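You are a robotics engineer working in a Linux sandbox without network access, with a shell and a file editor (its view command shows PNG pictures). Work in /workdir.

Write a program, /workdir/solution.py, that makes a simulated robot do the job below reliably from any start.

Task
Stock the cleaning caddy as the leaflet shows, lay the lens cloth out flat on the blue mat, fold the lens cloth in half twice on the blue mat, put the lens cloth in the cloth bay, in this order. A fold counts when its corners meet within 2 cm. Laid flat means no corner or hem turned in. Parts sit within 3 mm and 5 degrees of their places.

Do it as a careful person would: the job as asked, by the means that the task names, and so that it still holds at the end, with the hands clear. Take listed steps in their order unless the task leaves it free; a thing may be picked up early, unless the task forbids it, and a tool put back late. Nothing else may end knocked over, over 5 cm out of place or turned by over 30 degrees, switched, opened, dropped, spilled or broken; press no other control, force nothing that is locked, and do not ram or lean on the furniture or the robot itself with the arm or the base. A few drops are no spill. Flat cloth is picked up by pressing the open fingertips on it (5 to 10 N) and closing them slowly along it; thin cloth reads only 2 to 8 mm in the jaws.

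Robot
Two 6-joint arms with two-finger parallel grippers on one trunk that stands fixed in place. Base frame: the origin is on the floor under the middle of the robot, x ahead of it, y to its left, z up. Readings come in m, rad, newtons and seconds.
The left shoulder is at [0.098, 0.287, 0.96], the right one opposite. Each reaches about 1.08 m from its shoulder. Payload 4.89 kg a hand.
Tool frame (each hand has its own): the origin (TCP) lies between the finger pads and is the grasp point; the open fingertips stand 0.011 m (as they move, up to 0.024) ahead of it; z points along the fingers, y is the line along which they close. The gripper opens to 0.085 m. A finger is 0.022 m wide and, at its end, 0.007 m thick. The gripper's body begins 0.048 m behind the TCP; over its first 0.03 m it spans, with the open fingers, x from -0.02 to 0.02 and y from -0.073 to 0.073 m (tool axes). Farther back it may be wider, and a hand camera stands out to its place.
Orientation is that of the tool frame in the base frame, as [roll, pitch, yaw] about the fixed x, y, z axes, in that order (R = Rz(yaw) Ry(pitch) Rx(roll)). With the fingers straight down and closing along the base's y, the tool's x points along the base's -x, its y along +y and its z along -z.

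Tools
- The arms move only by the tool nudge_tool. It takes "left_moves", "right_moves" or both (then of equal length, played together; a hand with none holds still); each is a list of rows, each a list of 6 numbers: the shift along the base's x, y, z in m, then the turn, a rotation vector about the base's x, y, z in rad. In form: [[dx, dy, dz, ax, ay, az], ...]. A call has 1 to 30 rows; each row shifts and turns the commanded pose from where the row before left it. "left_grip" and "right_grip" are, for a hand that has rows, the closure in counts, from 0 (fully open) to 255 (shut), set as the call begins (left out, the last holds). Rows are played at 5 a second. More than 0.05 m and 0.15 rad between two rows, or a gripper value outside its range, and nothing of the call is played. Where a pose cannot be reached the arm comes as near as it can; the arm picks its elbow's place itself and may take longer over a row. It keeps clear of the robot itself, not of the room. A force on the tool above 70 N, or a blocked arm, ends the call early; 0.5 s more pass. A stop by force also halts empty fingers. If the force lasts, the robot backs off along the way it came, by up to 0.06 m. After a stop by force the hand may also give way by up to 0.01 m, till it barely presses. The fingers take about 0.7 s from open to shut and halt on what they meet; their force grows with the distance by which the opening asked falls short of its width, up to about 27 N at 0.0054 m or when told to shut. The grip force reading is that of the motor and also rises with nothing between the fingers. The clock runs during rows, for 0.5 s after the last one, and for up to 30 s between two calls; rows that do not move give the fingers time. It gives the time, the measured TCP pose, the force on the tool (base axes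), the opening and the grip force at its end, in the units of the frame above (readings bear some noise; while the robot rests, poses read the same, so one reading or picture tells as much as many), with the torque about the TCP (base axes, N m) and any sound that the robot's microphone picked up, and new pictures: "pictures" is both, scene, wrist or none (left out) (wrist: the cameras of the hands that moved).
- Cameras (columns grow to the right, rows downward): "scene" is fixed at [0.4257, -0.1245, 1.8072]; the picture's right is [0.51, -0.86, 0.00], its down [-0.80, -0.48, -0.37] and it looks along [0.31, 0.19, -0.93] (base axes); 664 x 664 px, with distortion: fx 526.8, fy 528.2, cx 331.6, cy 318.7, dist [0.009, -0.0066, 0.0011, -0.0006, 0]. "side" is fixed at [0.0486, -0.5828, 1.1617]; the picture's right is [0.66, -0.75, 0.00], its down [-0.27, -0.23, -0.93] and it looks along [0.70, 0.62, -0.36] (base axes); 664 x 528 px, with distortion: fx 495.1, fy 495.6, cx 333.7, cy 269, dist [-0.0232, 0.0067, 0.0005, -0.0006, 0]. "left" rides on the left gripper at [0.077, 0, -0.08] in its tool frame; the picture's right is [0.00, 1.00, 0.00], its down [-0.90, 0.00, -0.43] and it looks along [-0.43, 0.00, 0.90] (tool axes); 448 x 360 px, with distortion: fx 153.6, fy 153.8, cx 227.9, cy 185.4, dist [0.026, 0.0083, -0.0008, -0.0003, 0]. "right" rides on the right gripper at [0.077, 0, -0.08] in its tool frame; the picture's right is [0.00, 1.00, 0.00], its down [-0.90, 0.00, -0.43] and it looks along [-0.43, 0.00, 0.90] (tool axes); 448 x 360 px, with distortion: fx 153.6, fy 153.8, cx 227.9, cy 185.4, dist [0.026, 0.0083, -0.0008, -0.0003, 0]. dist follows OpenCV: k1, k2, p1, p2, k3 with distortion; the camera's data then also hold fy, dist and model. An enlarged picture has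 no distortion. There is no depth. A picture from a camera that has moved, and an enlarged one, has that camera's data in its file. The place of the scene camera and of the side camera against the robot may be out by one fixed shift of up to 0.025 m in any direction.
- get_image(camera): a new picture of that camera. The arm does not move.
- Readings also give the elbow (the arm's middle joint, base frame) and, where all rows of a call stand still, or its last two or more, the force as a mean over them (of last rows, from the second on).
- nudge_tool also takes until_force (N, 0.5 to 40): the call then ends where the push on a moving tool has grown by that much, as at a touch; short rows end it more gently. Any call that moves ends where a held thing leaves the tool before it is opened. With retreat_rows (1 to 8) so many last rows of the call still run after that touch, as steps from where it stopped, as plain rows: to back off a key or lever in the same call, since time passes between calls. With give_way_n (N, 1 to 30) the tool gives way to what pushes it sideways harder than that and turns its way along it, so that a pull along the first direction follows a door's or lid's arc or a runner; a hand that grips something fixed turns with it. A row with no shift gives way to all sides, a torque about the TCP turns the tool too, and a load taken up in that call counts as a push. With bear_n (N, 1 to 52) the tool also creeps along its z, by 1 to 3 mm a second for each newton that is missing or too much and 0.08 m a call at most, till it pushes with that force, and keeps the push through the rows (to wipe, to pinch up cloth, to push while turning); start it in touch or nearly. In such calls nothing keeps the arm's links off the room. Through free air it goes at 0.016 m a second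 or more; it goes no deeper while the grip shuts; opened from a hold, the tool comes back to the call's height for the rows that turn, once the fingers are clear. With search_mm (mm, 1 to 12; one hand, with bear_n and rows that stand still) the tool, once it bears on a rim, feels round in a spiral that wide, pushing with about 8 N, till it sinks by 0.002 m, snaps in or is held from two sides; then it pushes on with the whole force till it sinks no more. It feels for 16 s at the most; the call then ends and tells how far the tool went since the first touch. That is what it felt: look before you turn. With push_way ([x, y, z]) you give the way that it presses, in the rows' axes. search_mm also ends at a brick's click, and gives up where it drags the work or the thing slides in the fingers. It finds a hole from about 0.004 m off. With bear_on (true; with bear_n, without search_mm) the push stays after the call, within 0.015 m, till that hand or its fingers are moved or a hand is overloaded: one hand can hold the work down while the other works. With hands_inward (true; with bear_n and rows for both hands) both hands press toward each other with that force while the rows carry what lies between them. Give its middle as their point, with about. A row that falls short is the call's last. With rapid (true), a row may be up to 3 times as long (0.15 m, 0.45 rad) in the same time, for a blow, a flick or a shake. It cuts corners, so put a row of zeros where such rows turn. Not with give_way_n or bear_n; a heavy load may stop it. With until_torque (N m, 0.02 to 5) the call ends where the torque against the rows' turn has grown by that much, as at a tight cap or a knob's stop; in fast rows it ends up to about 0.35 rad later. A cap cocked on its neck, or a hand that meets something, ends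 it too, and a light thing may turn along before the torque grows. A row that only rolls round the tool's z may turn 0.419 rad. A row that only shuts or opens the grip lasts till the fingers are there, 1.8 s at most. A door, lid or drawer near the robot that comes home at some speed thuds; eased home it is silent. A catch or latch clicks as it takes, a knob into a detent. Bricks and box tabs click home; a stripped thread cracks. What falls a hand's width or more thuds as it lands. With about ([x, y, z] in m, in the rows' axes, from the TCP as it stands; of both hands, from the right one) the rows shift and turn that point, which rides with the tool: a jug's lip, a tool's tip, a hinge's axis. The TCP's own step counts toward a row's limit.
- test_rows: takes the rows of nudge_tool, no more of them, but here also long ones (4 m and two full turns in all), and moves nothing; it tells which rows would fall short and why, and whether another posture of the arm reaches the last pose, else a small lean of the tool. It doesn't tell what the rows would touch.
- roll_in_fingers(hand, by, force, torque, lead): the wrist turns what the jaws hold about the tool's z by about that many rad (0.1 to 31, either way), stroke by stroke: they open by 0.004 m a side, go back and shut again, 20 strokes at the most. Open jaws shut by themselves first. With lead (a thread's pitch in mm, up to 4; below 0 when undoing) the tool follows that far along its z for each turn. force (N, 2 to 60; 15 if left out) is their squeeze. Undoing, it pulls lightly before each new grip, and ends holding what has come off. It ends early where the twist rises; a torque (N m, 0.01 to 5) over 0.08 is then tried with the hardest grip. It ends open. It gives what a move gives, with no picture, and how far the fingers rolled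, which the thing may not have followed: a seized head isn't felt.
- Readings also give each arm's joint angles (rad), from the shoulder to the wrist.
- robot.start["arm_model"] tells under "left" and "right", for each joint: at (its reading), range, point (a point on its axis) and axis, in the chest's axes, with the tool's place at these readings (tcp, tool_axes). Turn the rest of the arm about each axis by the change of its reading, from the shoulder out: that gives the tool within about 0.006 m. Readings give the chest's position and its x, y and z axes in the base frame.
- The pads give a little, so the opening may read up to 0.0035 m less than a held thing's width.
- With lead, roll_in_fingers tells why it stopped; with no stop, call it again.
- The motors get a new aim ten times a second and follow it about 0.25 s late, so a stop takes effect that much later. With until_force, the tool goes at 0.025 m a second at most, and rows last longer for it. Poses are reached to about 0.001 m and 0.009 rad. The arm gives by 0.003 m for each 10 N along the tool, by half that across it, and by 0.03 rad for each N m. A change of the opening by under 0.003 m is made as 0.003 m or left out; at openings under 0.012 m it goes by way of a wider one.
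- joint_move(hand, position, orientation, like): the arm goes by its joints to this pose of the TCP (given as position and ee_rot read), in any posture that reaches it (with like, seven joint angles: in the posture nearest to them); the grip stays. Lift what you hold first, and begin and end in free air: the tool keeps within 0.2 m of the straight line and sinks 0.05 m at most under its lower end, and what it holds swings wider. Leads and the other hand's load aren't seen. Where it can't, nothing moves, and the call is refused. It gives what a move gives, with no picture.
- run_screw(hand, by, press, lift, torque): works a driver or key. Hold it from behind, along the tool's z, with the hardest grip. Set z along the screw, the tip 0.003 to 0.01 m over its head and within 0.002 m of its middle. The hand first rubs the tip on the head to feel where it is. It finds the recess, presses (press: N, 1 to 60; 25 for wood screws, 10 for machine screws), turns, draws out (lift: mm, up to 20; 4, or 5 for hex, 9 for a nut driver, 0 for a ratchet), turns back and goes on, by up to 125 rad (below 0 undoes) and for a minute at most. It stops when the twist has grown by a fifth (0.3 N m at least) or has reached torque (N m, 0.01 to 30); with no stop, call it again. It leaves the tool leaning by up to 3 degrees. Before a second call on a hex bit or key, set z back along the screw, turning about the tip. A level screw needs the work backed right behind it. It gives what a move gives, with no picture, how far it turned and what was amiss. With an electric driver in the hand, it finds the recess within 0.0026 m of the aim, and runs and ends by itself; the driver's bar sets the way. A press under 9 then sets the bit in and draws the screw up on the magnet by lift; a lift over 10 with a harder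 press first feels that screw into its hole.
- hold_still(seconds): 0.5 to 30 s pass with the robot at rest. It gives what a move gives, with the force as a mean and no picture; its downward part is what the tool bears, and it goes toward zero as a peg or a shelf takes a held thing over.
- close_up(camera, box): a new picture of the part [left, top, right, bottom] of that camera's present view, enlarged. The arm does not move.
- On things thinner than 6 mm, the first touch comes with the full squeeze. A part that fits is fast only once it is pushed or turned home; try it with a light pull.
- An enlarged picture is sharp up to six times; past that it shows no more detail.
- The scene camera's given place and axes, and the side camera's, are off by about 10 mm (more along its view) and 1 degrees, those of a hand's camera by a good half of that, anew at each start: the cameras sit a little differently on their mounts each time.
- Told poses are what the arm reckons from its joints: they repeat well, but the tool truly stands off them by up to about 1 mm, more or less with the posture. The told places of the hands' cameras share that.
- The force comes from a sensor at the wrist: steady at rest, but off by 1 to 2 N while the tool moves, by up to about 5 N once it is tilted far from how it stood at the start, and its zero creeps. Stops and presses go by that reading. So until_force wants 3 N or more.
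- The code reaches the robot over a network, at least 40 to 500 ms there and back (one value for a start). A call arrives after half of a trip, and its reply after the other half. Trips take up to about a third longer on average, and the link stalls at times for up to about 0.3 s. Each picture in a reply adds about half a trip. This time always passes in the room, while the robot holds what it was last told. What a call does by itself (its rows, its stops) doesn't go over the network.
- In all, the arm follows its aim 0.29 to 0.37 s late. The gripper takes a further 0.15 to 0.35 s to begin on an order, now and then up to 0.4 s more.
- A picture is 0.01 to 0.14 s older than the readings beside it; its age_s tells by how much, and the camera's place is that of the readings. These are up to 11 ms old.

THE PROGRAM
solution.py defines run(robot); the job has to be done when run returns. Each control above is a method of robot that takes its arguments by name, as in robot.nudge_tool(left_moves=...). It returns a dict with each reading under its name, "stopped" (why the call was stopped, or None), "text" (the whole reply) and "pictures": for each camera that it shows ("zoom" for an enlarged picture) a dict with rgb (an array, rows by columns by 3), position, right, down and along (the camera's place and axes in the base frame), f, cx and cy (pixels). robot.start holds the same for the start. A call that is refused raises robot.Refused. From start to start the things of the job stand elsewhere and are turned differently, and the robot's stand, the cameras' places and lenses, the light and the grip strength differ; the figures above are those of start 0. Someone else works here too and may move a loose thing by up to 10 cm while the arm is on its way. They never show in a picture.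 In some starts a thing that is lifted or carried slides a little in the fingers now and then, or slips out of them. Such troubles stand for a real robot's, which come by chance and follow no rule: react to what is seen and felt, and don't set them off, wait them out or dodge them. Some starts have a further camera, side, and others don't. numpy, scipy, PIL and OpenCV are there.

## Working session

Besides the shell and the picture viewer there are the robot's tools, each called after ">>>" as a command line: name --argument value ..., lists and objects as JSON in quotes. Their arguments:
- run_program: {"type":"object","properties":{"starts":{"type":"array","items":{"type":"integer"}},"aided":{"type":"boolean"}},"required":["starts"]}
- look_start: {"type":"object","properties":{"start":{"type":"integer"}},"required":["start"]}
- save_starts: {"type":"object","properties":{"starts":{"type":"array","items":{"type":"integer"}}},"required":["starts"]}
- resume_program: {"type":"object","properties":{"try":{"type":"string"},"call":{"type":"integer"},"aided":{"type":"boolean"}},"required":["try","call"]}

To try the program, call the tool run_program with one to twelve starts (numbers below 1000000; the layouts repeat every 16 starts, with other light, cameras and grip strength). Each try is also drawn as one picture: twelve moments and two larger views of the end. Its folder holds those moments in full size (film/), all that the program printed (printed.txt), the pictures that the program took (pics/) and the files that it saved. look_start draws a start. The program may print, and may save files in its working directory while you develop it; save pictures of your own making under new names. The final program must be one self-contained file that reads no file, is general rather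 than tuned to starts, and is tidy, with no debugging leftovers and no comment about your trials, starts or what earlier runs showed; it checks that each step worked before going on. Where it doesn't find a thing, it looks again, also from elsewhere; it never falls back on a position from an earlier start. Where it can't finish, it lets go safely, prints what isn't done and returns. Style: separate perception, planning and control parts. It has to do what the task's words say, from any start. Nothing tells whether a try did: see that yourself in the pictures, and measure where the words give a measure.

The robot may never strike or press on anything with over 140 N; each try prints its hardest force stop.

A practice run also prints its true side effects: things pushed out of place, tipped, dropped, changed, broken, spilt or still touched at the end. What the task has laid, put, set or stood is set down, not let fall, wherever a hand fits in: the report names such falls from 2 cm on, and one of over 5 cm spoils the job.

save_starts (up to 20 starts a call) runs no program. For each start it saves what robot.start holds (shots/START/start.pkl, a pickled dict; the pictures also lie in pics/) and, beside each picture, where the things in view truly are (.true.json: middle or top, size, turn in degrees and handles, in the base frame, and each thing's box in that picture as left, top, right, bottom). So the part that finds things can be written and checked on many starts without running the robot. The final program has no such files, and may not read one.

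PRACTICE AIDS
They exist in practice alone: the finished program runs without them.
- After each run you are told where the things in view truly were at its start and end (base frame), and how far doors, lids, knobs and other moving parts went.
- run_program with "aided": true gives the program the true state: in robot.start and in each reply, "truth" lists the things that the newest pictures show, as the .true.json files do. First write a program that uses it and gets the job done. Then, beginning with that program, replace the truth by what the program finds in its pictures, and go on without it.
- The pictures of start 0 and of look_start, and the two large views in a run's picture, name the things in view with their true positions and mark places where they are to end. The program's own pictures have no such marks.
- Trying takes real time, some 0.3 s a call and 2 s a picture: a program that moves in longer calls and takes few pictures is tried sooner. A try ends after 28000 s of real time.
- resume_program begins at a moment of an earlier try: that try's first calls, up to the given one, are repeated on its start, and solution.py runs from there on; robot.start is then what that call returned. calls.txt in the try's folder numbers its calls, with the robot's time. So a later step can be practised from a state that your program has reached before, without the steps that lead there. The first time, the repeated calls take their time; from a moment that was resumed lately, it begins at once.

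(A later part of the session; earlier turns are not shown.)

>>> run_program --starts '[0,1,2,3,4,6,7,11,13]' --aided true

```text
start 0: the program ran to its end; ended at 253 s after 241 calls; force stops 0; side effects: none; picture: runs/022_start0/film.png
truly, at the start (base frame, m): cleaning caddy middle [0.836, -0.302, 0.756], turned -15.0 degrees; lens cleaner bottle middle [0.793, 0.25, 0.786], turned 87.0 degrees; rinse bottle middle [0.762, 0.351, 0.786], turned 49.0 degrees; air blower middle [0.714, 0.223, 0.801], turned 127.0 degrees; swab tube middle [0.655, 0.355, 0.782], turned 132.0 degrees; lens brush middle [0.679, 0.546, 0.787], turned -170.0 degrees; loupe middle [0.78, 0.508, 0.767], turned 140.0 degrees; lens tissue pack middle [0.764, 0.445, 0.776], turned -10.0 degrees; lens cloth middle [0.885, 0.273, 0.747], its own corners [[0.877, 0.367, 0.756], [0.86, 0.147, 0.743], [0.894, 0.31, 0.744], [0.891, 0.218, 0.756]], 35% lying open; blue mat top [0.818, -0.025, 0.742], turned -90.0 degrees; cloth bay top [0.819, -0.366, 0.745], turned -15.0 degrees
truly, at the end (base frame, m): cleaning caddy middle [0.765, -0.465, 0.755], turned 1.0 degrees; lens cleaner bottle middle [0.698, -0.333, 0.791], turned 88.0 degrees; rinse bottle middle [0.763, -0.332, 0.791], turned 51.0 degrees; air blower middle [0.828, -0.333, 0.807], turned 125.0 degrees; swab tube middle [0.693, -0.394, 0.788], turned 134.0 degrees; lens brush middle [0.741, -0.394, 0.793], turned -167.0 degrees; loupe middle [0.793, -0.393, 0.773], turned 143.0 degrees; lens tissue pack middle [0.842, -0.399, 0.782], turned -90.0 degrees; lens cloth middle [0.885, 0.273, 0.747], its own corners [[0.877, 0.367, 0.755], [0.86, 0.147, 0.743], [0.894, 0.31, 0.744], [0.891, 0.218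, 0.756]], 35% lying open; blue mat top [0.818, -0.025, 0.742], turned -90.0 degrees; cloth bay top [0.766, -0.531, 0.744], turned 1.0 degrees

start 1: the program ran to its end; ended at 119 s after 81 calls; force stops 5, the hardest at 109 N; side effects: none; picture: runs/022_start1/film.png
truly, at the start (base frame, m): cleaning caddy middle [0.748, -0.5, 0.755], turned 2.0 degrees; lens cleaner bottle middle [0.803, 0.126, 0.786], turned 124.0 degrees; rinse bottle middle [0.762, 0.287, 0.786], turned 41.0 degrees; air blower middle [0.738, 0.406, 0.801], turned -100.0 degrees; swab tube middle [0.842, 0.359, 0.782], turned -139.0 degrees; lens brush middle [0.694, 0.305, 0.787], turned 165.0 degrees; loupe middle [0.661, 0.241, 0.767], turned -180.0 degrees; lens tissue pack middle [0.66, 0.157, 0.776], turned -102.0 degrees; lens cloth middle [0.906, 0.209, 0.747], its own corners [[0.894, 0.301, 0.756], [0.889, 0.083, 0.741], [0.914, 0.247, 0.744], [0.916, 0.154, 0.757]], 35% lying open; blue mat top [0.818, -0.125, 0.742], turned -90.0 degrees; cloth bay top [0.75, -0.566, 0.744], turned 2.0 degrees
truly, at the end (base frame, m): cleaning caddy middle [0.741, -0.48, 0.755], turned 0.0 degrees; lens cleaner bottle middle [0.803, 0.126, 0.786], turned 124.0 degrees; rinse bottle middle [0.762, 0.287, 0.786], turned 41.0 degrees; air blower middle [0.738, 0.406, 0.801], turned -100.0 degrees; swab tube middle [0.842, 0.359, 0.782], turned -139.0 degrees; lens brush middle [0.694, 0.305, 0.787], turned 165.0 degrees; loupe middle [0.661, 0.241, 0.767], turned -180.0 degrees; lens tissue pack middle [0.66, 0.157, 0.776], turned -102.0 degrees; lens cloth middle [0.906, 0.209, 0.747], its own corners [[0.894, 0.301, 0.756], [0.889, 0.083, 0.741], [0.914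, 0.247, 0.744], [0.916, 0.154, 0.757]], 35% lying open; blue mat top [0.818, -0.125, 0.742], turned -90.0 degrees; cloth bay top [0.741, -0.546, 0.744], turned 0.0 degrees

start 2: the program ran to its end; ended at 240 s after 149 calls; force stops 0; side effects: none; picture: runs/022_start2/film.png
truly, at the start (base frame, m): cleaning caddy middle [0.825, -0.462, 0.755], turned 7.0 degrees; lens cleaner bottle middle [0.737, 0.232, 0.786], turned -125.0 degrees; rinse bottle middle [0.705, 0.131, 0.787], turned -165.0 degrees; air blower middle [0.877, 0.423, 0.801], turned 94.0 degrees; swab tube middle [0.677, 0.19, 0.782], turned 110.0 degrees; lens brush middle [0.914, 0.489, 0.787], turned 180.0 degrees; loupe middle [0.718, 0.394, 0.767], turned -62.0 degrees; lens tissue pack middle [0.818, 0.272, 0.776], turned 48.0 degrees; lens cloth middle [0.956, 0.259, 0.747], its own corners [[0.944, 0.351, 0.756], [0.939, 0.133, 0.741], [0.964, 0.297, 0.744], [0.966, 0.204, 0.757]], 35% lying open; blue mat top [0.868, -0.075, 0.742], turned -90.0 degrees; cloth bay top [0.834, -0.528, 0.744], turned 7.0 degrees
truly, at the end (base frame, m): cleaning caddy middle [0.814, -0.514, 0.755], turned 1.0 degrees; lens cleaner bottle middle [0.747, -0.38, 0.791], turned -126.0 degrees; rinse bottle middle [0.813, -0.381, 0.791], turned -170.0 degrees; air blower middle [0.876, -0.382, 0.807], turned 96.0 degrees; swab tube middle [0.741, -0.443, 0.788], turned 109.0 degrees; lens brush middle [0.79, -0.442, 0.793], turned -175.0 degrees; loupe middle [0.84, -0.442, 0.773], turned -62.0 degrees; lens tissue pack middle [0.891, -0.448, 0.782], turned 91.0 degrees; lens cloth middle [0.956, 0.259, 0.747], its own corners [[0.944, 0.351, 0.756], [0.939, 0.133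, 0.741], [0.964, 0.297, 0.744], [0.966, 0.204, 0.757]], 35% lying open; blue mat top [0.868, -0.075, 0.742], turned -90.0 degrees; cloth bay top [0.815, -0.58, 0.744], turned 1.0 degrees

start 3: the program ran to its end; ended at 235 s after 151 calls; force stops 0; side effects: none; picture: runs/022_start3/film.png
truly, at the start (base frame, m): cleaning caddy middle [0.934, -0.315, 0.757], turned 166.0 degrees; lens cleaner bottle middle [0.828, 0.141, 0.786], turned -151.0 degrees; rinse bottle middle [0.694, 0.27, 0.786], turned 1.0 degrees; air blower middle [0.764, 0.269, 0.801], turned -110.0 degrees; swab tube middle [0.788, 0.378, 0.782], turned 87.0 degrees; lens brush middle [0.679, 0.149, 0.787], turned 100.0 degrees; loupe middle [0.702, 0.395, 0.767], turned -155.0 degrees; lens tissue pack middle [0.75, 0.144, 0.776], turned 6.0 degrees; lens cloth middle [0.969, 0.25, 0.747], its own corners [[0.96, 0.342, 0.756], [0.947, 0.125, 0.742], [0.979, 0.288, 0.744], [0.977, 0.195, 0.757]], 35% lying open; blue mat top [0.868, -0.125, 0.742], turned -90.0 degrees; cloth bay top [0.95, -0.251, 0.747], turned 166.0 degrees
truly, at the end (base frame, m): cleaning caddy middle [0.817, -0.567, 0.755], turned 1.0 degrees; lens cleaner bottle middle [0.75, -0.435, 0.791], turned -155.0 degrees; rinse bottle middle [0.816, -0.434, 0.791], turned 2.0 degrees; air blower middle [0.879, -0.435, 0.807], turned -108.0 degrees; swab tube middle [0.744, -0.497, 0.788], turned 85.0 degrees; lens brush middle [0.793, -0.496, 0.793], turned 112.0 degrees; loupe middle [0.844, -0.496, 0.773], turned -145.0 degrees; lens tissue pack middle [0.895, -0.501, 0.782], turned 90.0 degrees; lens cloth middle [0.969, 0.25, 0.747], its own corners [[0.96, 0.342, 0.756], [0.947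, 0.125, 0.742], [0.979, 0.288, 0.744], [0.977, 0.195, 0.757]], 35% lying open; blue mat top [0.868, -0.125, 0.742], turned -90.0 degrees; cloth bay top [0.818, -0.633, 0.744], turned 1.0 degrees

start 4: the program ran to its end; ended at 207 s after 251 calls; force stops 0; side effects: none; picture: runs/022_start4/film.png
truly, at the start (base frame, m): cleaning caddy middle [0.833, -0.379, 0.756], turned -70.0 degrees; lens cleaner bottle middle [0.802, 0.173, 0.786], turned 117.0 degrees; rinse bottle middle [0.692, 0.273, 0.786], turned 37.0 degrees; air blower middle [0.818, 0.427, 0.801], turned -68.0 degrees; swab tube middle [0.656, 0.445, 0.782], turned -152.0 degrees; lens brush middle [0.659, 0.169, 0.787], turned 160.0 degrees; loupe middle [0.727, 0.434, 0.767], turned 180.0 degrees; lens tissue pack middle [0.77, 0.244, 0.776], turned 6.0 degrees; lens cloth middle [0.906, 0.259, 0.747], its own corners [[0.894, 0.351, 0.756], [0.889, 0.133, 0.741], [0.914, 0.297, 0.744], [0.916, 0.204, 0.757]], 35% lying open; blue mat top [0.818, -0.075, 0.742], turned -90.0 degrees; cloth bay top [0.771, -0.402, 0.745], turned -70.0 degrees
truly, at the end (base frame, m): cleaning caddy middle [0.763, -0.516, 0.755], turned 1.0 degrees; lens cleaner bottle middle [0.695, -0.383, 0.791], turned 117.0 degrees; rinse bottle middle [0.761, -0.383, 0.791], turned 31.0 degrees; air blower middle [0.825, -0.383, 0.807], turned -66.0 degrees; swab tube middle [0.689, -0.446, 0.788], turned -157.0 degrees; lens brush middle [0.738, -0.445, 0.793], turned 160.0 degrees; loupe middle [0.791, -0.444, 0.773], turned 154.0 degrees; lens tissue pack middle [0.841, -0.451, 0.782], turned 91.0 degrees; lens cloth middle [0.906, 0.259, 0.747], its own corners [[0.894, 0.351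, 0.756], [0.889, 0.133, 0.741], [0.914, 0.297, 0.744], [0.916, 0.204, 0.757]], 35% lying open; blue mat top [0.818, -0.075, 0.742], turned -90.0 degrees; cloth bay top [0.764, -0.582, 0.744], turned 1.0 degrees

start 6: the program ran to its end; ended at 141 s after 81 calls; force stops 5, the hardest at 85 N; side effects: none; picture: runs/022_start6/film.png
truly, at the start (base frame, m): cleaning caddy middle [0.843, -0.274, 0.756], turned -172.0 degrees; lens cleaner bottle middle [0.772, 0.504, 0.786], turned 102.0 degrees; rinse bottle middle [0.64, 0.395, 0.786], turned 120.0 degrees; air blower middle [0.745, 0.399, 0.801], turned -9.0 degrees; swab tube middle [0.64, 0.33, 0.782], turned -84.0 degrees; lens brush middle [0.651, 0.464, 0.787], turned 94.0 degrees; loupe middle [0.705, 0.258, 0.767], turned -180.0 degrees; lens tissue pack middle [0.627, 0.246, 0.776], turned 33.0 degrees; lens cloth middle [0.907, 0.359, 0.747], its own corners [[0.894, 0.451, 0.756], [0.889, 0.233, 0.741], [0.914, 0.397, 0.744], [0.916, 0.304, 0.757]], 35% lying open; blue mat top [0.818, 0.025, 0.742], turned -90.0 degrees; cloth bay top [0.834, -0.209, 0.746], turned -172.0 degrees
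truly, at the end (base frame, m): cleaning caddy middle [0.822, -0.287, 0.755], turned -82.0 degrees; lens cleaner bottle middle [0.772, 0.504, 0.786], turned 102.0 degrees; rinse bottle middle [0.64, 0.395, 0.786], turned 120.0 degrees; air blower middle [0.745, 0.399, 0.801], turned -9.0 degrees; swab tube middle [0.64, 0.33, 0.782], turned -84.0 degrees; lens brush middle [0.651, 0.464, 0.787], turned 94.0 degrees; loupe middle [0.705, 0.258, 0.767], turned -180.0 degrees; lens tissue pack middle [0.627, 0.246, 0.776], turned 33.0 degrees; lens cloth middle [0.907, 0.359, 0.747], its own corners [[0.894, 0.451, 0.756], [0.889, 0.233, 0.741], [0.914, 0.397, 0.744], [0.916, 0.304, 0.757]], 35% lying open; blue mat top [0.818, 0.025, 0.742], turned -90.0 degrees; cloth bay top [0.756, -0.296, 0.744], turned -82.0 degrees

start 7: the program ran to its end; ended at 202 s after 138 calls; force stops 0; side effects: none; picture: runs/022_start7/film.png
truly, at the start (base frame, m): cleaning caddy middle [0.915, -0.357, 0.757], turned 169.0 degrees; lens cleaner bottle middle [0.714, 0.214, 0.786], turned 21.0 degrees; rinse bottle middle [0.835, 0.273, 0.786], turned -78.0 degrees; air blower middle [0.77, 0.35, 0.801], turned 89.0 degrees; swab tube middle [0.784, 0.2, 0.782], turned -33.0 degrees; lens brush middle [0.663, 0.001, 0.787], turned 158.0 degrees; loupe middle [0.761, 0.423, 0.767], turned 106.0 degrees; lens tissue pack middle [0.781, 0.121, 0.776], turned 124.0 degrees; lens cloth middle [0.956, 0.209, 0.747], its own corners [[0.944, 0.301, 0.756], [0.939, 0.083, 0.741], [0.964, 0.247, 0.744], [0.966, 0.154, 0.757]], 35% lying open; blue mat top [0.868, -0.125, 0.742], turned -90.0 degrees; cloth bay top [0.928, -0.292, 0.746], turned 169.0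 degrees
truly, at the end (base frame, m): cleaning caddy middle [0.799, -0.127, 0.757], turned -6.0 degrees; lens cleaner bottle middle [0.747, 0.013, 0.793], turned 22.0 degrees; rinse bottle middle [0.813, 0.006, 0.793], turned -80.0 degrees; air blower middle [0.774, 0.341, 0.801], turned 86.0 degrees; swab tube middle [0.734, -0.048, 0.79], turned -36.0 degrees; lens brush middle [0.782, -0.053, 0.795], turned 158.0 degrees; loupe middle [0.833, -0.058, 0.775], turned 103.0 degrees; lens tissue pack middle [0.781, 0.121, 0.776], turned 124.0 degrees; lens cloth middle [0.956, 0.209, 0.747], its own corners [[0.944, 0.301, 0.756], [0.939, 0.083, 0.741], [0.964, 0.247, 0.744], [0.966, 0.154, 0.757]], 35% lying open; blue mat top [0.868, -0.125, 0.742], turned -90.0 degrees; cloth bay top [0.792, -0.192, 0.746], turned -6.0 degrees

start 11: the program ran to its end; ended at 248 s after 140 calls; force stops 0; side effects: none; picture: runs/022_start11/film.png
truly, at the start (base frame, m): cleaning caddy middle [0.821, -0.416, 0.756], turned -20.0 degrees; lens cleaner bottle middle [0.805, 0.165, 0.786], turned 84.0 degrees; rinse bottle middle [0.823, 0.291, 0.786], turned -26.0 degrees; air blower middle [0.854, 0.445, 0.801], turned -102.0 degrees; swab tube middle [0.762, 0.232, 0.782], turned 131.0 degrees; lens brush middle [0.698, 0.152, 0.787], turned -72.0 degrees; loupe middle [0.755, 0.44, 0.767], turned -32.0 degrees; lens tissue pack middle [0.749, 0.308, 0.776], turned -3.0 degrees; lens cloth middle [0.956, 0.259, 0.747], its own corners [[0.944, 0.351, 0.756], [0.939, 0.133, 0.741], [0.964, 0.297, 0.744], [0.966, 0.204, 0.757]], 35% lying open; blue mat top [0.868, -0.075, 0.742], turned -90.0 degrees; cloth bay top [0.798, -0.478, 0.745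], turned -20.0 degrees
truly, at the end (base frame, m): cleaning caddy middle [0.815, -0.515, 0.755], turned 1.0 degrees; lens cleaner bottle middle [0.746, -0.383, 0.791], turned 84.0 degrees; rinse bottle middle [0.813, -0.382, 0.791], turned -25.0 degrees; air blower middle [0.877, -0.383, 0.807], turned -104.0 degrees; swab tube middle [0.742, -0.445, 0.788], turned 129.0 degrees; lens brush middle [0.79, -0.444, 0.793], turned -73.0 degrees; loupe middle [0.842, -0.444, 0.773], turned -42.0 degrees; lens tissue pack middle [0.892, -0.45, 0.782], turned -91.0 degrees; lens cloth middle [0.956, 0.259, 0.747], its own corners [[0.944, 0.351, 0.756], [0.939, 0.133, 0.741], [0.964, 0.297, 0.744], [0.966, 0.204, 0.757]], 35% lying open; blue mat top [0.868, -0.075, 0.742], turned -90.0 degrees; cloth bay top [0.816, -0.581, 0.744], turned 1.0 degrees

start 13: the program ran to its end; ended at 421 s after 191 calls; force stops 0; side effects: cc cleaner on the floor; picture: runs/022_start13/film.png
truly, at the start (base frame, m): cleaning caddy middle [0.843, -0.288, 0.757], turned -151.0 degrees; lens cleaner bottle middle [0.678, 0.263, 0.786], turned -14.0 degrees; rinse bottle middle [0.657, 0.201, 0.786], turned 150.0 degrees; air blower middle [0.857, 0.455, 0.801], turned 11.0 degrees; swab tube middle [0.782, 0.26, 0.782], turned -53.0 degrees; lens brush middle [0.817, 0.16, 0.787], turned -98.0 degrees; loupe middle [0.723, 0.409, 0.767], turned -57.0 degrees; lens tissue pack middle [0.736, 0.174, 0.776], turned 180.0 degrees; lens cloth middle [0.887, 0.239, 0.747], its own corners [[0.874, 0.336, 0.756], [0.871, 0.108, 0.743], [0.895, 0.278, 0.744], [0.896, 0.183, 0.757]], 34% lying open; blue mat top [0.818, -0.075, 0.742], turned -90.0 degrees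; cloth bay top [0.811, -0.23, 0.746], turned -151.0 degrees
truly, at the end (base frame, m): cleaning caddy middle [0.767, -0.515, 0.755], turned 1.0 degrees; lens cleaner bottle middle [0.442, 0.475, 0.046], turned -23.0 degrees; rinse bottle middle [0.765, -0.383, 0.791], turned 158.0 degrees; air blower middle [0.826, 0.367, 0.764], turned -23.0 degrees; swab tube middle [0.693, -0.445, 0.788], turned -53.0 degrees; lens brush middle [0.742, -0.444, 0.793], turned -100.0 degrees; loupe middle [0.794, -0.443, 0.773], turned -59.0 degrees; lens tissue pack middle [0.845, -0.449, 0.782], turned 91.0 degrees; lens cloth middle [0.887, 0.238, 0.747], its own corners [[0.874, 0.337, 0.755], [0.873, 0.108, 0.743], [0.895, 0.278, 0.744], [0.895, 0.183, 0.757]], 35% lying open; blue mat top [0.818, -0.075, 0.742], turned -90.0 degrees; cloth bay top [0.768, -0.581, 0.744], turned 1.0 degrees
```

```bash
cd /workdir; cat runs/022_start0/log.txt; echo ======; cat runs/022_start1/log.txt; echo =====; cat runs/022_start6/log.txt
```

```text
[ 0.8186 -0.0253 -0.0011  0.7418] [0.818, -0.025, 0.742]
[20 24] first caddy 0.99 [ 0.8366 -0.3021 -0.2683] top 0.7718 err [ 0.6 -0.1] -0.4 None
[20 24] survey air blower 0.86 [ 0.6  1.  -0.2] tilt 0
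[20 24] survey loupe 0.65 [1.1 1.7 0.3] tilt 0
[20 24] survey lens brush 0.83 [ 0.8  0.4 -0.2] tilt 0
[20 24] survey lens tissue pack 0.91 [ 1.3  1.3 -0.2] tilt 0
[20 24] survey lens cleaner bottle 0.67 [ 1.3  1.1 -0.7] tilt 0
[20 24] survey swab tube 0.84 [ 1.   1.5 -0.2] tilt 0
[20 24] survey rinse bottle 0.73 [ 1.1  0.5 -0.7] tilt 0
grip 0.0231 0.0235
dragged [ 0.3 -0.3 -6.4] [-0.02, -0.18, 0.02] 0.0228
[33 46] after drag caddy 0.99 [ 0.7074 -0.0649 -0.0232] top 0.7731 err [0.4 0.1] -0.3 [ 0.7086 -0.0652 -0.0011]
[35 51] seen air blower 0.87 [-0.4  0.4 -0.2] tilt 0
  plan Transfer(take_yaw=np.float64(0.04647934294231712), put_yaw=np.float64(-0.012883032294764174), pitch=0.0) 0.05323214043672515
  grip 0.0072 26.8 [0.3 0.1 0. ] [-0.0001  0.0003  0.0007]
  carry at 0.8940663685851699 0.8675833563257693
[39 58]   wrist True caddy 0.91 [ 0.7073 -0.0644 -0.023 ] top 0.7721 err [0.3 0.6] -0.3 None
  held off [-0.0001 -0.0001 -0.0008] 0
   [42 62] stopped: stopped in row 7 (left hand): the force on the tool changed by as much as was asked; the commanded pose now lies on the row's line, as far along as th
  depth left [ 0.001  -0.0004  0.0016] [1.1 0.4 0.4]
[45 65]   seated air blower 0.86 [ 0.1  0.1 -0.9] tilt 0
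  off seat [0.0008 0.     0.    ]
[47 68] seen rinse bottle 0.88 [ 0.5 -0.4 -0.7] tilt 0
  plan Transfer(take_yaw=np.float64(-0.04627734592519134), put_yaw=np.float64(-0.03316562562354741), pitch=0.0) 0.02600582002450541
  grip 0.0357 26.5 [0.9 0.4 0.6] [ 0.0001 -0.0001  0.0003]
  carry at 0.8420577941511487 0.7823375540785686
[51 76]   wrist True caddy 0.89 [ 0.7071 -0.0647 -0.0229] top 0.7726 err [0.1 0.3] -0.3 None
  held off [-0.0004 -0.0003 -0.0003] 1
   [54 81] stopped: stopped in row 7 (left hand): the force on the tool changed by as much as was asked; the commanded pose now lies on the row's line, as far along as th
  depth left [-0.0001  0.0001  0.0005] [0.3 0.5 0.5]
[57 84]   seated rinse bottle 0.50 [0.6 0.2 0.1] tilt 0
  off seat [-0.0005 -0.      0.    ]
[59 87] seen lens cleaner bottle 0.78 [ 0.   0.7 -0.7] tilt 0
  plan Transfer(take_yaw=np.float64(-0.04733054224359842), put_yaw=np.float64(-0.06201748156629894), pitch=0.0) 0.07858754259221623
  grip 0.036 26.3 [ 1.2  0.  -0.2] [ 0.0002 -0.0006  0.0005]
  carry at 0.852487464863162 0.8007964724226976
[63 94]   wrist True caddy 0.72 [ 0.7072 -0.0648 -0.023 ] top 0.7724 err [0.2 0.2] -0.3 None
  held off [-0.0001  0.0003 -0.0001] 0
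   [66 99] stopped: stopped in row 7 (left hand): the force on the tool changed by as much as was asked; the commanded pose now lies on the row's line, as far along as th
  depth left [ 0.0002 -0.0004  0.0008] [ 0.7 -0.1  0.3]
[69 102]   seated lens cleaner bottle 0.65 [ 0.3  0.3 -0.1] tilt 0
  off seat [-0.     -0.0003  0.    ]
[71 106] seen loupe 0.84 [-0.1  0.6  0.3] tilt 0
  plan Transfer(take_yaw=np.float64(1.1492331649234506), put_yaw=np.float64(1.1601616835693127), pitch=0.0) 0.027663052932277065
  grip 0.0321 26.9 [0.4 0.2 1.3] [-0.     -0.0007  0.0008]
  carry at 0.9425762111879683 0.8791955880572042
[75 115]   wrist True caddy 0.89 [ 0.7074 -0.0647 -0.0234] top 0.7724 err [0.4 0.3] -0.3 None
  held off [ 0.0004 -0.0003 -0.0005] 0
   [78 120] stopped: stopped in row 7 (left hand): the force on the tool changed by as much as was asked; the commanded pose now lies on the row's line, as far along as th
  depth left [0.0004 0.0001 0.0012] [0.  0.3 0.4]
[81 123]   seated loupe 0.69 [ 0.9  0.6 -0.1] tilt 0
  off seat [0.0009 0.001  0.    ]
[83 128] seen lens brush 0.80 [-0.   0.  -0.2] tilt 0
  plan Transfer(take_yaw=np.float64(0.41461293017961454), put_yaw=np.float64(0.43574176798308734), pitch=0.0) 0.039464384760199776
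  grip 0.0237 26.7 [0.6 0.3 0.9] [0.     0.0003 0.0001]
  carry at 0.910988537388274 0.8149032708071955
[87 137]   wrist True caddy 0.79 [ 0.7072 -0.0645 -0.0233] top 0.7726 err [0.2 0.5] -0.3 None
  held off [ 0.0002 -0.0004 -0.0002] 0
   [90 141] stopped: stopped in row 7 (left hand): the force on the tool changed by as much as was asked; the commanded pose now lies on the row's line, as far along as th
  depth left [ 0.     -0.0003  0.0001] [1.  0.1 0.3]
[93 145]   seated lens brush 0.63 [-0.6 -0.8 -0.4] tilt 0
  off seat [-0.0005 -0.0008  0.    ]
[95 148] seen swab tube 0.88 [ 0.   0.4 -0.2] tilt 0
  plan Transfer(take_yaw=np.float64(0.6792630848383469), put_yaw=np.float64(0.690162772062104), pitch=0.0) 0.07444391762165498
  grip 0.0303 26.6 [0.9 0.1 0.7] [ 0.0004 -0.0007 -0.0002]
  carry at 0.9228854270151827 0.7714783136519486
[99 156]   wrist True caddy 0.83 [ 0.7071 -0.0648 -0.0235] top 0.7725 err [0.1 0.2] -0.3 None
  held off [0.     0.     0.0007] 1
   [102 160] stopped: stopped in row 7 (left hand): the force on the tool changed by as much as was asked; the commanded pose now lies on the row's line, as far along as th
  depth left [0.0003 0.0002 0.0003] [ 0.1 -0.1  1. ]
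[105 163]   seated swab tube 0.60 [-0.1  0.1 -0.5] tilt 0
  off seat [0.0001 0.0001 0.    ]
[107 169] seen lens tissue pack 0.92 [ 0.3  0.3 -0.2] tilt 0
  plan Transfer(take_yaw=np.float64(2.956441138706205), put_yaw=np.float64(1.5473119911825965), pitch=0.0) 0.2902937964594115
  grip 0.0216 26.8 [0.4 0.1 0.2] [-0.0002 -0.0007  0.0006]
  carry at 0.9472429840085392 0.9356818638384276
[111 178]   wrist True caddy 0.77 [ 0.7075 -0.0647 -0.0264] top 0.7726 err [0.5 0.3] -0.5 None
  held off [ 0.0004 -0.0001  0.    ] 1
   [114 181] stopped: stopped in row 4 (left hand): the force on the tool changed by as much as was asked; the commanded pose now lies on the row's line, as far along as th
  depth left [ 0.0002 -0.0003  0.0231] [ 0.  -0.4 -0.1]
   [115 190] stopped: stopped in row 3 (left hand): it sank and bears again, or is held from two sides; the commanded pose is now the measured one
  searched [-0.0008 -0.0012  0.0006] [0.3 1.3 0.7]
[118 193]   seated lens tissue pack 0.83 [ 0.8 -0.6 -0.4] tilt 0
  off seat [-0.0004 -0.0009  0.    ]
grip 0.0039 0.004
dragged [-1.2  5.6 -2.4] [-0.06, 0.0, 0.26] 0.0039
[133 221] after drag caddy 0.89 [ 0.7654 -0.4649  0.0111] top 0.7711 err [0.4 0.1] -0.4 [ 0.7681 -0.4653 -0.0011]
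   [135] text: right hand would fall short: row 11 (row 11: the arm would meet the other arm; short by 0.007 m and 0.0 rad; another posture of the arm reaches the last pose)
   [137] text: left hand would fall short: row 13 (row 13: the arm would meet the other arm; short by 0.006 m and 0.0 rad; another posture of the arm reaches the last pose)
   [142] text: right hand would fall short: row 3, 4 (row 3: joint 6 at its end (1 is at the shoulder); short by 0.011 m and 0.105 rad; another posture of the arm reaches the last pose)
   [146] text: left hand would fall short: row 12, 13 (row 12: the arm would meet the other arm; short by 0.006 m and 0.0 rad; another posture of the arm reaches the last pose) right hand would fall short: row 3, 4, 5, 13 (row 3: joint 6 at its end (1 is at the shoulder); short by 0.012 m and 0.105 rad; another posture of the arm reaches the last pose)
   [148] text: left hand would fall short: row 12 (row 12: the arm would meet the other arm; short by 0.013 m and 0.0 rad; another posture of the arm reaches the last pose) right hand would fall short: row 12 (row 12: the arm would meet the other arm; short by 0.009 m and 0.0 rad; another posture of the arm reaches the last pose)
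   [150] text: left hand would fall short: row 12 (row 12: the arm would meet the other arm; short by 0.01 m and 0.0 rad; another posture of the arm reaches the last pose) right hand would fall short: row 3, 12 (row 3: joint 6 at its end (1 is at the shoulder); short by 0.008 m and 0.052 rad; another posture of the arm reaches the last pose)
   [157] text: right hand would fall short: row 3 (row 3: joint 6 at its end (1 is at the shoulder); short by 0.006 m and 0.052 rad; another posture of the arm reaches the last pose)
   [162] text: left hand would fall short: row 3, 4, 5, 13 (row 3: joint 6 at its end (1 is at the shoulder); short by 0.01 m and 0.122 rad; another posture of the arm reaches the last pose) right hand would fall short: row 13 (row 13: the arm would meet the other arm; short by 0.007 m and 0.0 rad; another posture of the arm reaches the last pose)
   [169] text: left hand would fall short: row 12, 13 (row 12: the arm would meet the other arm; short by 0.007 m and 0.0 rad; another posture of the arm reaches the last pose) right hand would fall short: row 13 (row 13: the arm would meet the other arm; short by 0.018 m and 0.0 rad; another posture of the arm reaches the last pose)
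   [175] text: left hand would fall short: row 10, 11 (row 10: the arm would meet the other arm; short by 0.015 m and 0.0 rad; another posture of the arm reaches the last pose) right hand would fall short: row 10, 11 (row 10: the arm would meet the other arm; short by 0.009 m and 0.0 rad; another posture of the arm reaches the last pose)
   [176] text: left hand would fall short: row 12 (row 12: the arm would meet the other arm; short by 0.01 m and 0.0 rad; another posture of the arm reaches the last pose) right hand would fall short: row 12 (row 12: the arm would meet the other arm; short by 0.01 m and 0.0 rad; another posture of the arm reaches the last pose)
   [179] text: right hand would fall short: row 13 (row 13: the arm would meet the other arm; short by 0.007 m and 0.0 rad; another posture of the arm reaches the last pose)
   [182] text: left hand would fall short: row 13 (row 13: the arm would meet the other arm; short by 0.013 m and 0.0 rad; another posture of the arm reaches the last pose) right hand would fall short: row 13 (row 13: the arm would meet the other arm; short by 0.009 m and 0.0 rad; another posture of the arm reaches the last pose)
   [183] text: left hand would fall short: row 3, 4, 5, 6, 13 (row 3: joint 6 at its end (1 is at the shoulder); short by 0.018 m and 0.14 rad; another posture of the arm reaches the last pose)
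   [196] text: left hand would fall short: row 13 (row 13: the arm would meet the other arm; short by 0.011 m and 0.0 rad; another posture of the arm reaches the last pose) right hand would fall short: row 3, 4, 5, 6, 7, 8, 13 (row 3: joint 6 at its end (1 is at the shoulder); short by 0.03 m and 0.227 rad; another posture of the arm reaches the last pose)
   [208] text: left hand would fall short: row 12 (row 12: the arm would meet the other arm; short by 0.019 m and 0.0 rad; another posture of the arm reaches the last pose) right hand would fall short: row 11, 12 (row 11: the arm would meet the other arm; short by 0.009 m and 0.0 rad; another posture of the arm reaches the last pose)
   [210] text: left hand would fall short: row 12, 13 (row 12: the arm would meet the other arm; short by 0.018 m and 0.0 rad; another posture of the arm reaches the last pose) right hand would fall short: row 12, 13 (row 12: the arm would meet the other arm; short by 0.017 m and 0.0 rad; another posture of the arm reaches the last pose)
   [213] text: left hand would fall short: row 10 (row 10: the arm would meet the other arm; short by 0.01 m and 0.0 rad; another posture of the arm reaches the last pose) right hand would fall short: row 10 (row 10: the arm would meet the other arm; short by 0.01 m and 0.0 rad; another posture of the arm reaches the last pose)
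   [215] text: left hand would fall short: row 13 (row 13: the arm would meet the other arm; short by 0.019 m and 0.0 rad; another posture of the arm reaches the last pose) right hand would fall short: row 13 (row 13: the arm would meet the other arm; short by 0.017 m and 0.0 rad; another posture of the arm reaches the last pose)
   [221] text: left hand would fall short: row 11, 12, 13 (row 11: the arm would meet the other arm; short by 0.021 m and 0.0 rad; another posture of the arm reaches the last pose) right hand would fall short: row 11, 12 (row 11: the arm would meet the other arm; short by 0.017 m and 0.0 rad; another posture of the arm reaches the last pose)
   [222] text: left hand would fall short: row 3 (row 3: joint 6 at its end (1 is at the shoulder); short by 0.006 m and 0.052 rad; another posture of the arm reaches the last pose) right hand would fall short: row 3, 4, 5, 6 (row 3: joint 6 at its end (1 is at the shoulder); short by 0.016 m and 0.209 rad; another posture of the arm reaches the last pose)
   [224] text: left hand would fall short: row 10, 11 (row 10: the arm would meet the other arm; short by 0.012 m and 0.0 rad; another posture of the arm reaches the last pose) right hand would fall short: row 10, 11 (row 10: the arm would meet the other arm; short by 0.009 m and 0.0 rad; another posture of the arm reaches the last pose)
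   [230] text: left hand would fall short: row 12 (row 12: the arm would meet the other arm; short by 0.009 m and 0.0 rad; another posture of the arm reaches the last pose)
   [233] text: left hand would fall short: row 12 (row 12: the arm would meet the other arm; short by 0.004 m and 0.0 rad; another posture of the arm reaches the last pose)
   [241] text: left hand would fall short: row 3 (row 3: joint 6 at its end (1 is at the shoulder); short by 0.004 m and 0.035 rad; another posture of the arm reaches the last pose) right hand would fall short: row 3, 4, 5, 6 (row 3: joint 6 at its end (1 is at the shoulder); short by 0.023 m and 0.157 rad; another posture of the arm reaches the last pose)
======
[ 0.8188 -0.1252 -0.002   0.7427] [0.818, -0.125, 0.742]
[20 23] first caddy 0.99 [ 0.7478 -0.5001  0.0333] top 0.7717 err [-0.2 -0.1] -0.1 None
[20 23] survey air blower 0.88 [2.  2.5 0.7] tilt 0
[20 23] survey loupe 0.93 [1.4 0.8 1.2] tilt 0
[20 23] survey lens brush 0.83 [ 1.  -0.6  0.7] tilt 0
[20 23] survey lens tissue pack 0.74 [1.2 0.6 0.7] tilt 0
[20 23] survey lens cleaner bottle 0.77 [1.9 0.9 0.2] tilt 0
[20 23] survey swab tube 0.80 [2.2 1.6 0.7] tilt 0
[20 23] survey rinse bottle 0.67 [2.1 1.1 0.2] tilt 0
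grip 0.0042 0.004
   [27 34] stopped: stopped in row 5 (right hand): the force on the tool passed its limit at 90 N (the readings are from after the stop); the commanded pose is now the me
dragged [-0.9 -5.9 -0.4] [0.26, 0.03, 0.02] 0.0042
[33 42] after drag caddy 0.99 [ 0.7413 -0.4806  0.0012] top 0.7718 err [0.3 0.4] 0.1 [ 0.7088 -0.105  -0.002 ]
grip 0.0042 0.004
   [39 52] stopped: stopped in row 4 (right hand): the force on the tool passed its limit at 79 N (the readings are from after the stop); the commanded pose is now the me
dragged [-1.3 -6.2 -0.8] [0.11, -0.1, 0.12] 0.0042
[45 61] after drag caddy 0.99 [ 0.7408 -0.4803 -0.0023] top 0.7717 err [-0.2 -0.3] -0.1 [ 0.7088 -0.105  -0.002 ]
grip 0.0042 0.004
   [51 71] stopped: stopped in row 4 (right hand): the force on the tool passed its limit at 106 N (the readings are from after the stop); the commanded pose is now the m
dragged [ 0.3 -5.  -0.7] [0.35, -0.06, 0.2] 0.0042
[57 80] after drag caddy 0.99 [ 0.7409 -0.4802 -0.002 ] top 0.7717 err [-0.1 -0.2] -0.1 [ 0.7088 -0.105  -0.002 ]
grip 0.0042 0.004
   [63 90] stopped: stopped in row 4 (right hand): the force on the tool passed its limit at 109 N (the readings are from after the stop); the commanded pose is now the m
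dragged [-0.4 -5.4  0.1] [0.36, -0.11, 0.35] 0.0042
[69 99] after drag caddy 0.99 [ 0.7411 -0.4802 -0.0019] top 0.7718 err [ 0.1 -0.2] -0.1 [ 0.7088 -0.105  -0.002 ]
grip 0.0042 0.004
   [75 110] stopped: stopped in row 4 (right hand): the force on the tool passed its limit at 109 N (the readings are from after the stop); the commanded pose is now the m
dragged [ 1.3 -4.7 -0.6] [0.24, 0.0, 0.32] 0.0042
[81 118] after drag caddy 0.99 [ 0.7411 -0.4802 -0.0019] top 0.7717 err [ 0.1 -0.2] -0.1 [ 0.7088 -0.105  -0.002 ]
TROUBLE the caddy could not be brought to its place
=====
[ 0.8185  0.0252 -0.0008  0.7415] [0.818, 0.025, 0.742]
[20 24] first caddy 0.99 [ 0.8436 -0.2737 -2.9992] top 0.7714 err [0.6 0.3] 0.2 None
[20 24] survey air blower 0.87 [ 0.9  2.2 -0.5] tilt 0
[20 24] survey loupe 0.90 [ 0.4  1.5 -0. ] tilt 0
[20 24] survey lens brush 0.75 [-0.   0.2 -0.5] tilt 0
[20 24] survey lens tissue pack 0.81 [ 1.   1.1 -0.5] tilt 0
[20 24] survey lens cleaner bottle 0.73 [ 0.5  1.6 -1. ] tilt 0
[20 24] survey swab tube 0.74 [ 0.4  1.2 -0.5] tilt 0
[20 24] survey rinse bottle 0.51 [ 0.7  1.1 -1. ] tilt 0
grip 0.004 0.004
   [27 40] stopped: stopped in row 20 (right hand): the force on the tool passed its limit at 78 N (the readings are from after the stop); the commanded pose is now the m
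dragged [ 0.8 -2.4 -2.7] [0.2, -0.08, -0.82] 0.0101
[33 49] after drag caddy 0.99 [ 0.8384 -0.2957 -1.3727] top 0.7704 err [0.4 0.3] 0.3 [ 0.7085 -0.0147 -0.0008]
grip 0.0227 0.0235
   [39 63] stopped: stopped in row 8 (right hand): the force on the tool passed its limit at 79 N (the readings are from after the stop); the commanded pose is now the me
dragged [ 4.  -6.  -2.4] [0.0, -0.19, -1.52] 0.032
[45 72] after drag caddy 0.99 [ 0.8247 -0.2816 -1.4673] top 0.7705 err [-0.3  0.4] -0.1 [ 0.7085 -0.0147 -0.0008]
grip 0.0227 0.0235
   [51 86] stopped: stopped in row 9 (right hand): the force on the tool passed its limit at 85 N (the readings are from after the stop); the commanded pose is now the me
dragged [ 4.9 -4.6 -4. ] [-0.14, -0.35, -1.51] 0.0331
[57 95] after drag caddy 0.99 [ 0.8242 -0.2844 -1.4487] top 0.7706 err [0.2 0.6] -0.0 [ 0.7085 -0.0147 -0.0008]
grip 0.0227 0.0235
   [63 109] stopped: stopped in row 9 (right hand): the force on the tool passed its limit at 84 N (the readings are from after the stop); the commanded pose is now the me
dragged [ 4.9 -5.1 -2.9] [0.09, -0.25, -1.49] 0.0331
[69 117] after drag caddy 0.99 [ 0.824  -0.2874 -1.4288] top 0.7705 err [-0.   0.6] 0.1 [ 0.7085 -0.0147 -0.0008]
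grip 0.0227 0.0235
   [75 131] stopped: stopped in row 8 (right hand): the force on the tool passed its limit at 70 N (the readings are from after the stop); the commanded pose is now the me
dragged [ 3.9 -4.5 -1.4] [0.26, 0.03, -1.52] 0.0328
[81 140] after drag caddy 0.99 [ 0.8219 -0.2866 -1.4348] top 0.7706 err [-0.1  0.4] -0.2 [ 0.7085 -0.0147 -0.0008]
TROUBLE the caddy could not be brought to its place
```

```bash
cd /workdir && cut -c1-190 runs/022_start7/log.txt | grep -v "survey\|carry\|off seat"; echo ======; cut -c1-190 runs/022_start13/log.txt | grep -v "survey\|carry\|off seat" | head -60
```

```text
[ 0.8686 -0.1253  0.0027  0.7423] [0.868, -0.125, 0.742]
[21 19] first caddy 0.96 [ 0.9168 -0.3584  2.9431] top 0.7706 err [ 1.8 -1.4] -0.4 None
grip 0.0232 0.0235
dragged [-0.8  0.1 -5.9] [-0.02, -0.27, 0.0] 0.0229
[34 44] after drag caddy 0.96 [ 0.8721 -0.3564  0.2799] top 0.7745 err [1.1 0.6] 0.0 [ 0.7986 -0.1255 -0.0973]
grip 0.0229 0.0235
dragged [ 0.1  0.1 -6. ] [-0.08, -0.18, 0.01] 0.0229
[46 64] after drag caddy 0.99 [ 0.799  -0.1259 -0.1042] top 0.7743 err [0.  1.1] 0.0 [ 0.7986 -0.1255 -0.0973]
[48 68] seen air blower 0.86 [ 0.2 -0.4  0.3] tilt 0
  plan Transfer(take_yaw=np.float64(-0.0490240041961479), put_yaw=np.float64(-0.05106182940238568), pitch=0.25) 0.01842084344650264
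  grip 0.0444 28.5 [-1.6  1.   2.8] [ 0.0004 -0.      0.0013]
   [51 74] stopped: stopped in row 3 (left hand): the held thing left the tool; the commanded pose is now the measured one
FAILED air blower
[56 83] seen air blower 0.85 [ 0.2 -0.2  0.3] tilt 0
  plan Transfer(take_yaw=np.float64(-0.05172560740377717), put_yaw=np.float64(-0.05106182940238568), pitch=0.25) 0.020006278700094797
  grip 0.0447 29.1 [-1.5  1.7  2.9] [ 0.0001 -0.0001  0.0008]
   [59 88] stopped: stopped in row 3 (left hand): the held thing left the tool; the commanded pose is now the measured one
FAILED air blower
[64 96] seen air blower 0.87 [-0.9 -0.9  0.3] tilt 0
  plan Transfer(take_yaw=np.float64(-0.05403557355415299), put_yaw=np.float64(-0.05106182940238568), pitch=0.25) 0.02139744826517863
  grip 0.0444 28.9 [-1.3  1.4  3.2] [-0.0001  0.0004  0.001 ]
   [67 101] stopped: stopped in row 3 (left hand): the held thing left the tool; the commanded pose is now the measured one
FAILED air blower
[72 110] seen air blower 0.95 [ 0.6 -0.6  0.3] tilt 0
  plan Transfer(take_yaw=np.float64(-0.057831010093635685), put_yaw=np.float64(-0.05106182940238568), pitch=0.25) 0.023810428173322434
  grip 0.0444 29.5 [-1.4  0.9  2.7] [-0.0005  0.0006  0.0011]
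   [75 115] stopped: stopped in row 3 (left hand): the held thing left the tool; the commanded pose is now the measured one
FAILED air blower
[80 124] seen rinse bottle 0.92 [-0.2  0.2 -0.2] tilt 0
  plan Transfer(take_yaw=np.float64(-0.01572562447176573), put_yaw=np.float64(-0.06574764633185848), pitch=0.0) 0.018346731489191356
  grip 0.0357 30.0 [-1.   0.1  0.7] [0.0003 0.0002 0.0007]
[84 131]   wrist True caddy 0.84 [ 0.7993 -0.1267 -0.1042] top 0.7731 err [0.3 0.3] 0.0 None
  held off [ 0.      0.0005 -0.0016] 0
   [87 134] stopped: stopped in row 7 (left hand): the force on the tool changed by as much as was asked; the commanded pose now lies on the row's line, as far along as th
  depth left [-0.0002  0.0004  0.0008] [-0.9  0.3  1.1]
[90 137]   seated rinse bottle 0.47 [-0.  -0.3  0.6] tilt 0
[92 139] seen lens cleaner bottle 0.74 [-0.  -0.2 -0.2] tilt 0
  plan Transfer(take_yaw=np.float64(0.03127482680233554), put_yaw=np.float64(0.05338934553432162), pitch=0.0) 0.030011571179823796
  grip 0.036 29.8 [-1.  -0.1  0.8] [ 0.     -0.0005  0.0003]
[96 146]   wrist True caddy 0.70 [ 0.7992 -0.1263 -0.1034] top 0.7729 err [0.2 0.7] 0.1 None
  held off [-0.0004  0.0004 -0.0001] 0
   [99 149] stopped: stopped in row 7 (left hand): the force on the tool changed by as much as was asked; the commanded pose now lies on the row's line, as far along as th
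  depth left [0.0005 0.     0.0004] [-0.8  0.2  1.5]
[102 152]   seated lens cleaner bottle 0.67 [ 0.7 -0.4  0.4] tilt 0
[104 156] seen loupe 0.79 [-0.3 -1.   0.8] tilt 0
  plan Transfer(take_yaw=np.float64(-1.0626896633546714), put_yaw=np.float64(-1.105810451192236), pitch=0.25) 0.04153714026807127
  grip 0.0316 30.1 [-1.1  0.   1.5] [-0.0002 -0.0006  0.0004]
[108 165]   wrist True caddy 0.81 [ 0.7983 -0.1269 -0.1043] top 0.7732 err [-0.7  0.1] 0.0 None
  held off [ 0.     0.001 -0.001] 0
   [111 168] stopped: stopped in row 7 (left hand): the force on the tool changed by as much as was asked; the commanded pose now lies on the row's line, as far along as th
  depth left [-0.      0.0001  0.0005] [-2.  -0.2  1.8]
[114 171]   seated loupe 0.69 [ 0.2 -1.7  0.7] tilt 0
[116 175] seen lens brush 0.74 [-0.4 -0.6  0.3] tilt 0
  plan Transfer(take_yaw=np.float64(0.4164077215718145), put_yaw=np.float64(0.41501699503815775), pitch=0.0) 0.04840920224906962
  grip 0.0241 30.0 [-1.   0.2  0.6] [ 0.0004 -0.0002 -0.0004]
[120 180]   wrist True caddy 0.74 [ 0.7991 -0.1262 -0.1046] top 0.7732 err [0.1 0.8] 0.0 None
  held off [ 0.0001 -0.0002  0.0004] 1
   [123 184] stopped: stopped in row 7 (left hand): the force on the tool changed by as much as was asked; the commanded pose now lies on the row's line, as far along as th
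  depth left [-0.0001 -0.0003 -0.0004] [-0.8  0.1  1.1]
[126 187]   seated lens brush 0.68 [ 0.1 -0.   0.2] tilt 0
[128 189] seen swab tube 0.83 [ 0.  -0.7  0.3] tilt 0
  plan Transfer(take_yaw=np.float64(0.582527904985533), put_yaw=np.float64(0.5375608968056618), pitch=0.0) 0.022195965279783972
  grip 0.0304 29.8 [-1.4 -0.1  0.5] [-0.     -0.0003  0.0001]
[132 196]   wrist True caddy 0.72 [ 0.7992 -0.1258 -0.1043] top 0.7732 err [0.2 1.2] 0.0 None
  held off [ 0.0001  0.0006 -0.0003] 0
   [135 200] stopped: stopped in row 7 (left hand): the force on the tool changed by as much as was asked; the commanded pose now lies on the row's line, as far along as th
  depth left [-0.0005 -0.0002  0.0002] [-1.1  0.2  1.1]
[138 202]   seated swab tube 0.51 [0.1 0.3 0.2] tilt 0
TROUBLE the lens tissue pack or its well is out of reach
======
[ 0.8189 -0.0757 -0.0018  0.7423] [0.818, -0.075, 0.742]
[20 28] first caddy 0.99 [ 0.8436 -0.2888 -2.6452] top 0.7723 err [ 0.6 -0.8] -0.6 None
grip 0.0227 0.0235
dragged [ 0.7 -4.4  3.2] [-0.49, -0.14, 0.07] 0.0227
[34 61] after drag caddy 1.00 [ 0.709  -0.0974 -0.0043] top 0.7735 err [ 1.  -0.4] -0.2 [ 0.7089 -0.0955 -0.0018]
[36 68] seen air blower 0.84 [0.5 0.2 0.3] tilt 0
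  plan Transfer(take_yaw=np.float64(-0.0659493332581646), put_yaw=np.float64(-0.05076714861585241), pitch=0.0) 0.08694510293060531
  grip 0.0475 25.4 [-0.3  0.4 -0.2] [ 0.0001  0.0001 -0.    ]
   [39 75] stopped: stopped in row 5 (left hand): the held thing left the tool; the commanded pose is now the measured one
FAILED air blower
[43 84] seen air blower 0.20 [ 6.1 13.6 37.3] tilt 90
  plan Transfer(take_yaw=np.float64(-0.012439238858577284), put_yaw=np.float64(-0.05076714861585241), pitch=0.0) 0.053583062024867484
FAILED air blower
[47 93] seen air blower 0.20 [ 6.8 18.3 37.3] tilt 90
  plan Transfer(take_yaw=np.float64(-0.012926463177365344), put_yaw=np.float64(-0.05076714861585241), pitch=0.0) 0.053087681952622215
FAILED air blower
[51 102] seen air blower 0.20 [ 3.7  6.8 37.3] tilt 90
  plan Transfer(take_yaw=np.float64(-0.012844873588504696), put_yaw=np.float64(-0.05076714861585241), pitch=0.0) 0.053131629574955964
FAILED air blower
[55 112] seen rinse bottle 0.70 [ 0.3 -0.4 -0.2] tilt 0
  plan Transfer(take_yaw=np.float64(-1.2584864516202525), put_yaw=np.float64(-1.1959038495253855), pitch=0.0) 0.01582000491006716
  grip 0.036 25.7 [-0.2  0.4  0.6] [0.0001 0.0004 0.0007]
[59 120]   wrist True caddy 0.72 [ 0.7091 -0.0971 -0.0017] top 0.7733 err [ 1.1 -0.1] -0.1 None
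  held off [ 0.0014 -0.0027 -0.0144] 15
   [62 124] stopped: stopped in row 2 (left hand): the force on the tool changed by as much as was asked; the commanded pose now lies on the row's line, as far along as th
  depth left [ 0.0002 -0.0019  0.035 ] [-1.1 -1.4  1.6]
   [63 131] stopped: stopped in row 3 (left hand): it sank and bears again, or is held from two sides; the commanded pose is now the measured one
  searched [ 0.0014 -0.006   0.0255] [-0.8  0.6  1.4]
   [64 133] stopped: stopped in row 2 (left hand): the force on the tool changed by as much as was asked; the commanded pose now lies on the row's line, as far along as th
[67 137]   seated rinse bottle 0.20 [ -2.    5.6 -11.2] tilt 14
[69 141] seen lens cleaner bottle 0.73 [ 0.5  0.7 -0.2] tilt 0
  plan Transfer(take_yaw=np.float64(-0.035708439900320715), put_yaw=np.float64(0.030863155323128832), pitch=0.0) 0.02410000059574223
  grip 0.0353 26.3 [-0.6  0.9  0. ] [ 0.0004  0.0001 -0.0002]
   [72 148] stopped: stopped in row 4 (left hand): the held thing left the tool; the commanded pose is now the measured one
FAILED lens cleaner bottle
FAILED lens cleaner bottle
FAILED lens cleaner bottle
FAILED lens cleaner bottle
[130 306] seen loupe 0.89 [0.5 0.  0.8] tilt 0
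  plan Transfer(take_yaw=np.float64(-0.2322292074757868), put_yaw=np.float64(-0.2765745621975827), pitch=0.0) 0.07154837132362313
  grip 0.032 25.4 [-0.1 -0.1  2. ] [0.0005 0.0006 0.0008]
[134 315]   wrist True caddy 0.81 [ 0.7087 -0.0968 -0.004 ] top 0.7733 err [0.7 0.2] -0.2 None
  held off [-0.0013  0.0004 -0.0014] 0
   [137 321] stopped: stopped in row 7 (left hand): the force on the tool changed by as much as was asked; the commanded pose now lies on the row's line, as far along as th
  depth left [0.0002 0.0001 0.001 ] [0.  0.6 0.8]
[140 324]   seated loupe 0.70 [ 1.  -0.6  0.8] tilt 0
[142 328] seen lens brush 0.68 [0.7 0.  0.3] tilt 0
  plan Transfer(take_yaw=np.float64(0.3971729116532112), put_yaw=np.float64(0.3960256177851411), pitch=0.0) 0.02044981092733084
  grip 0.0238 26.1 [0.5 1.2 0.2] [-0.      0.0003  0.0005]
[146 336]   wrist True caddy 0.77 [ 0.7092 -0.0966 -0.0034] top 0.7730 err [1.2 0.4] -0.2 None
  held off [-0.0003  0.0003 -0.0104] 1
   [149 341] stopped: stopped in row 6 (left hand): the force on the tool changed by as much as was asked; the commanded pose now lies on the row's line, as far along as th
  depth left [-0.     -0.0003  0.0101] [0.1 0.5 1.1]
[152 345]   seated lens brush 0.68 [-0. -0. -0.] tilt 0
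[154 348] seen swab tube 0.84 [0.6 0.2 0.3] tilt 0
  plan Transfer(take_yaw=np.float64(-0.03508647339121951), put_yaw=np.float64(-0.052177159212755175), pitch=0.0) 0.030662508957429727
  grip 0.0302 25.9 [-0.5  0.8  0.5] [-0.     -0.      0.0002]
[158 357]   wrist True caddy 0.79 [ 0.7087 -0.0969 -0.0044] top 0.7732 err [0.7 0.1] -0.3 None
  held off [-0.0005 -0.0005  0.0002] 1
   [161 363] stopped: stopped in row 7 (left hand): the force on the tool changed by as much as was asked; the commanded pose now lies on the row's line, as far along as th
```

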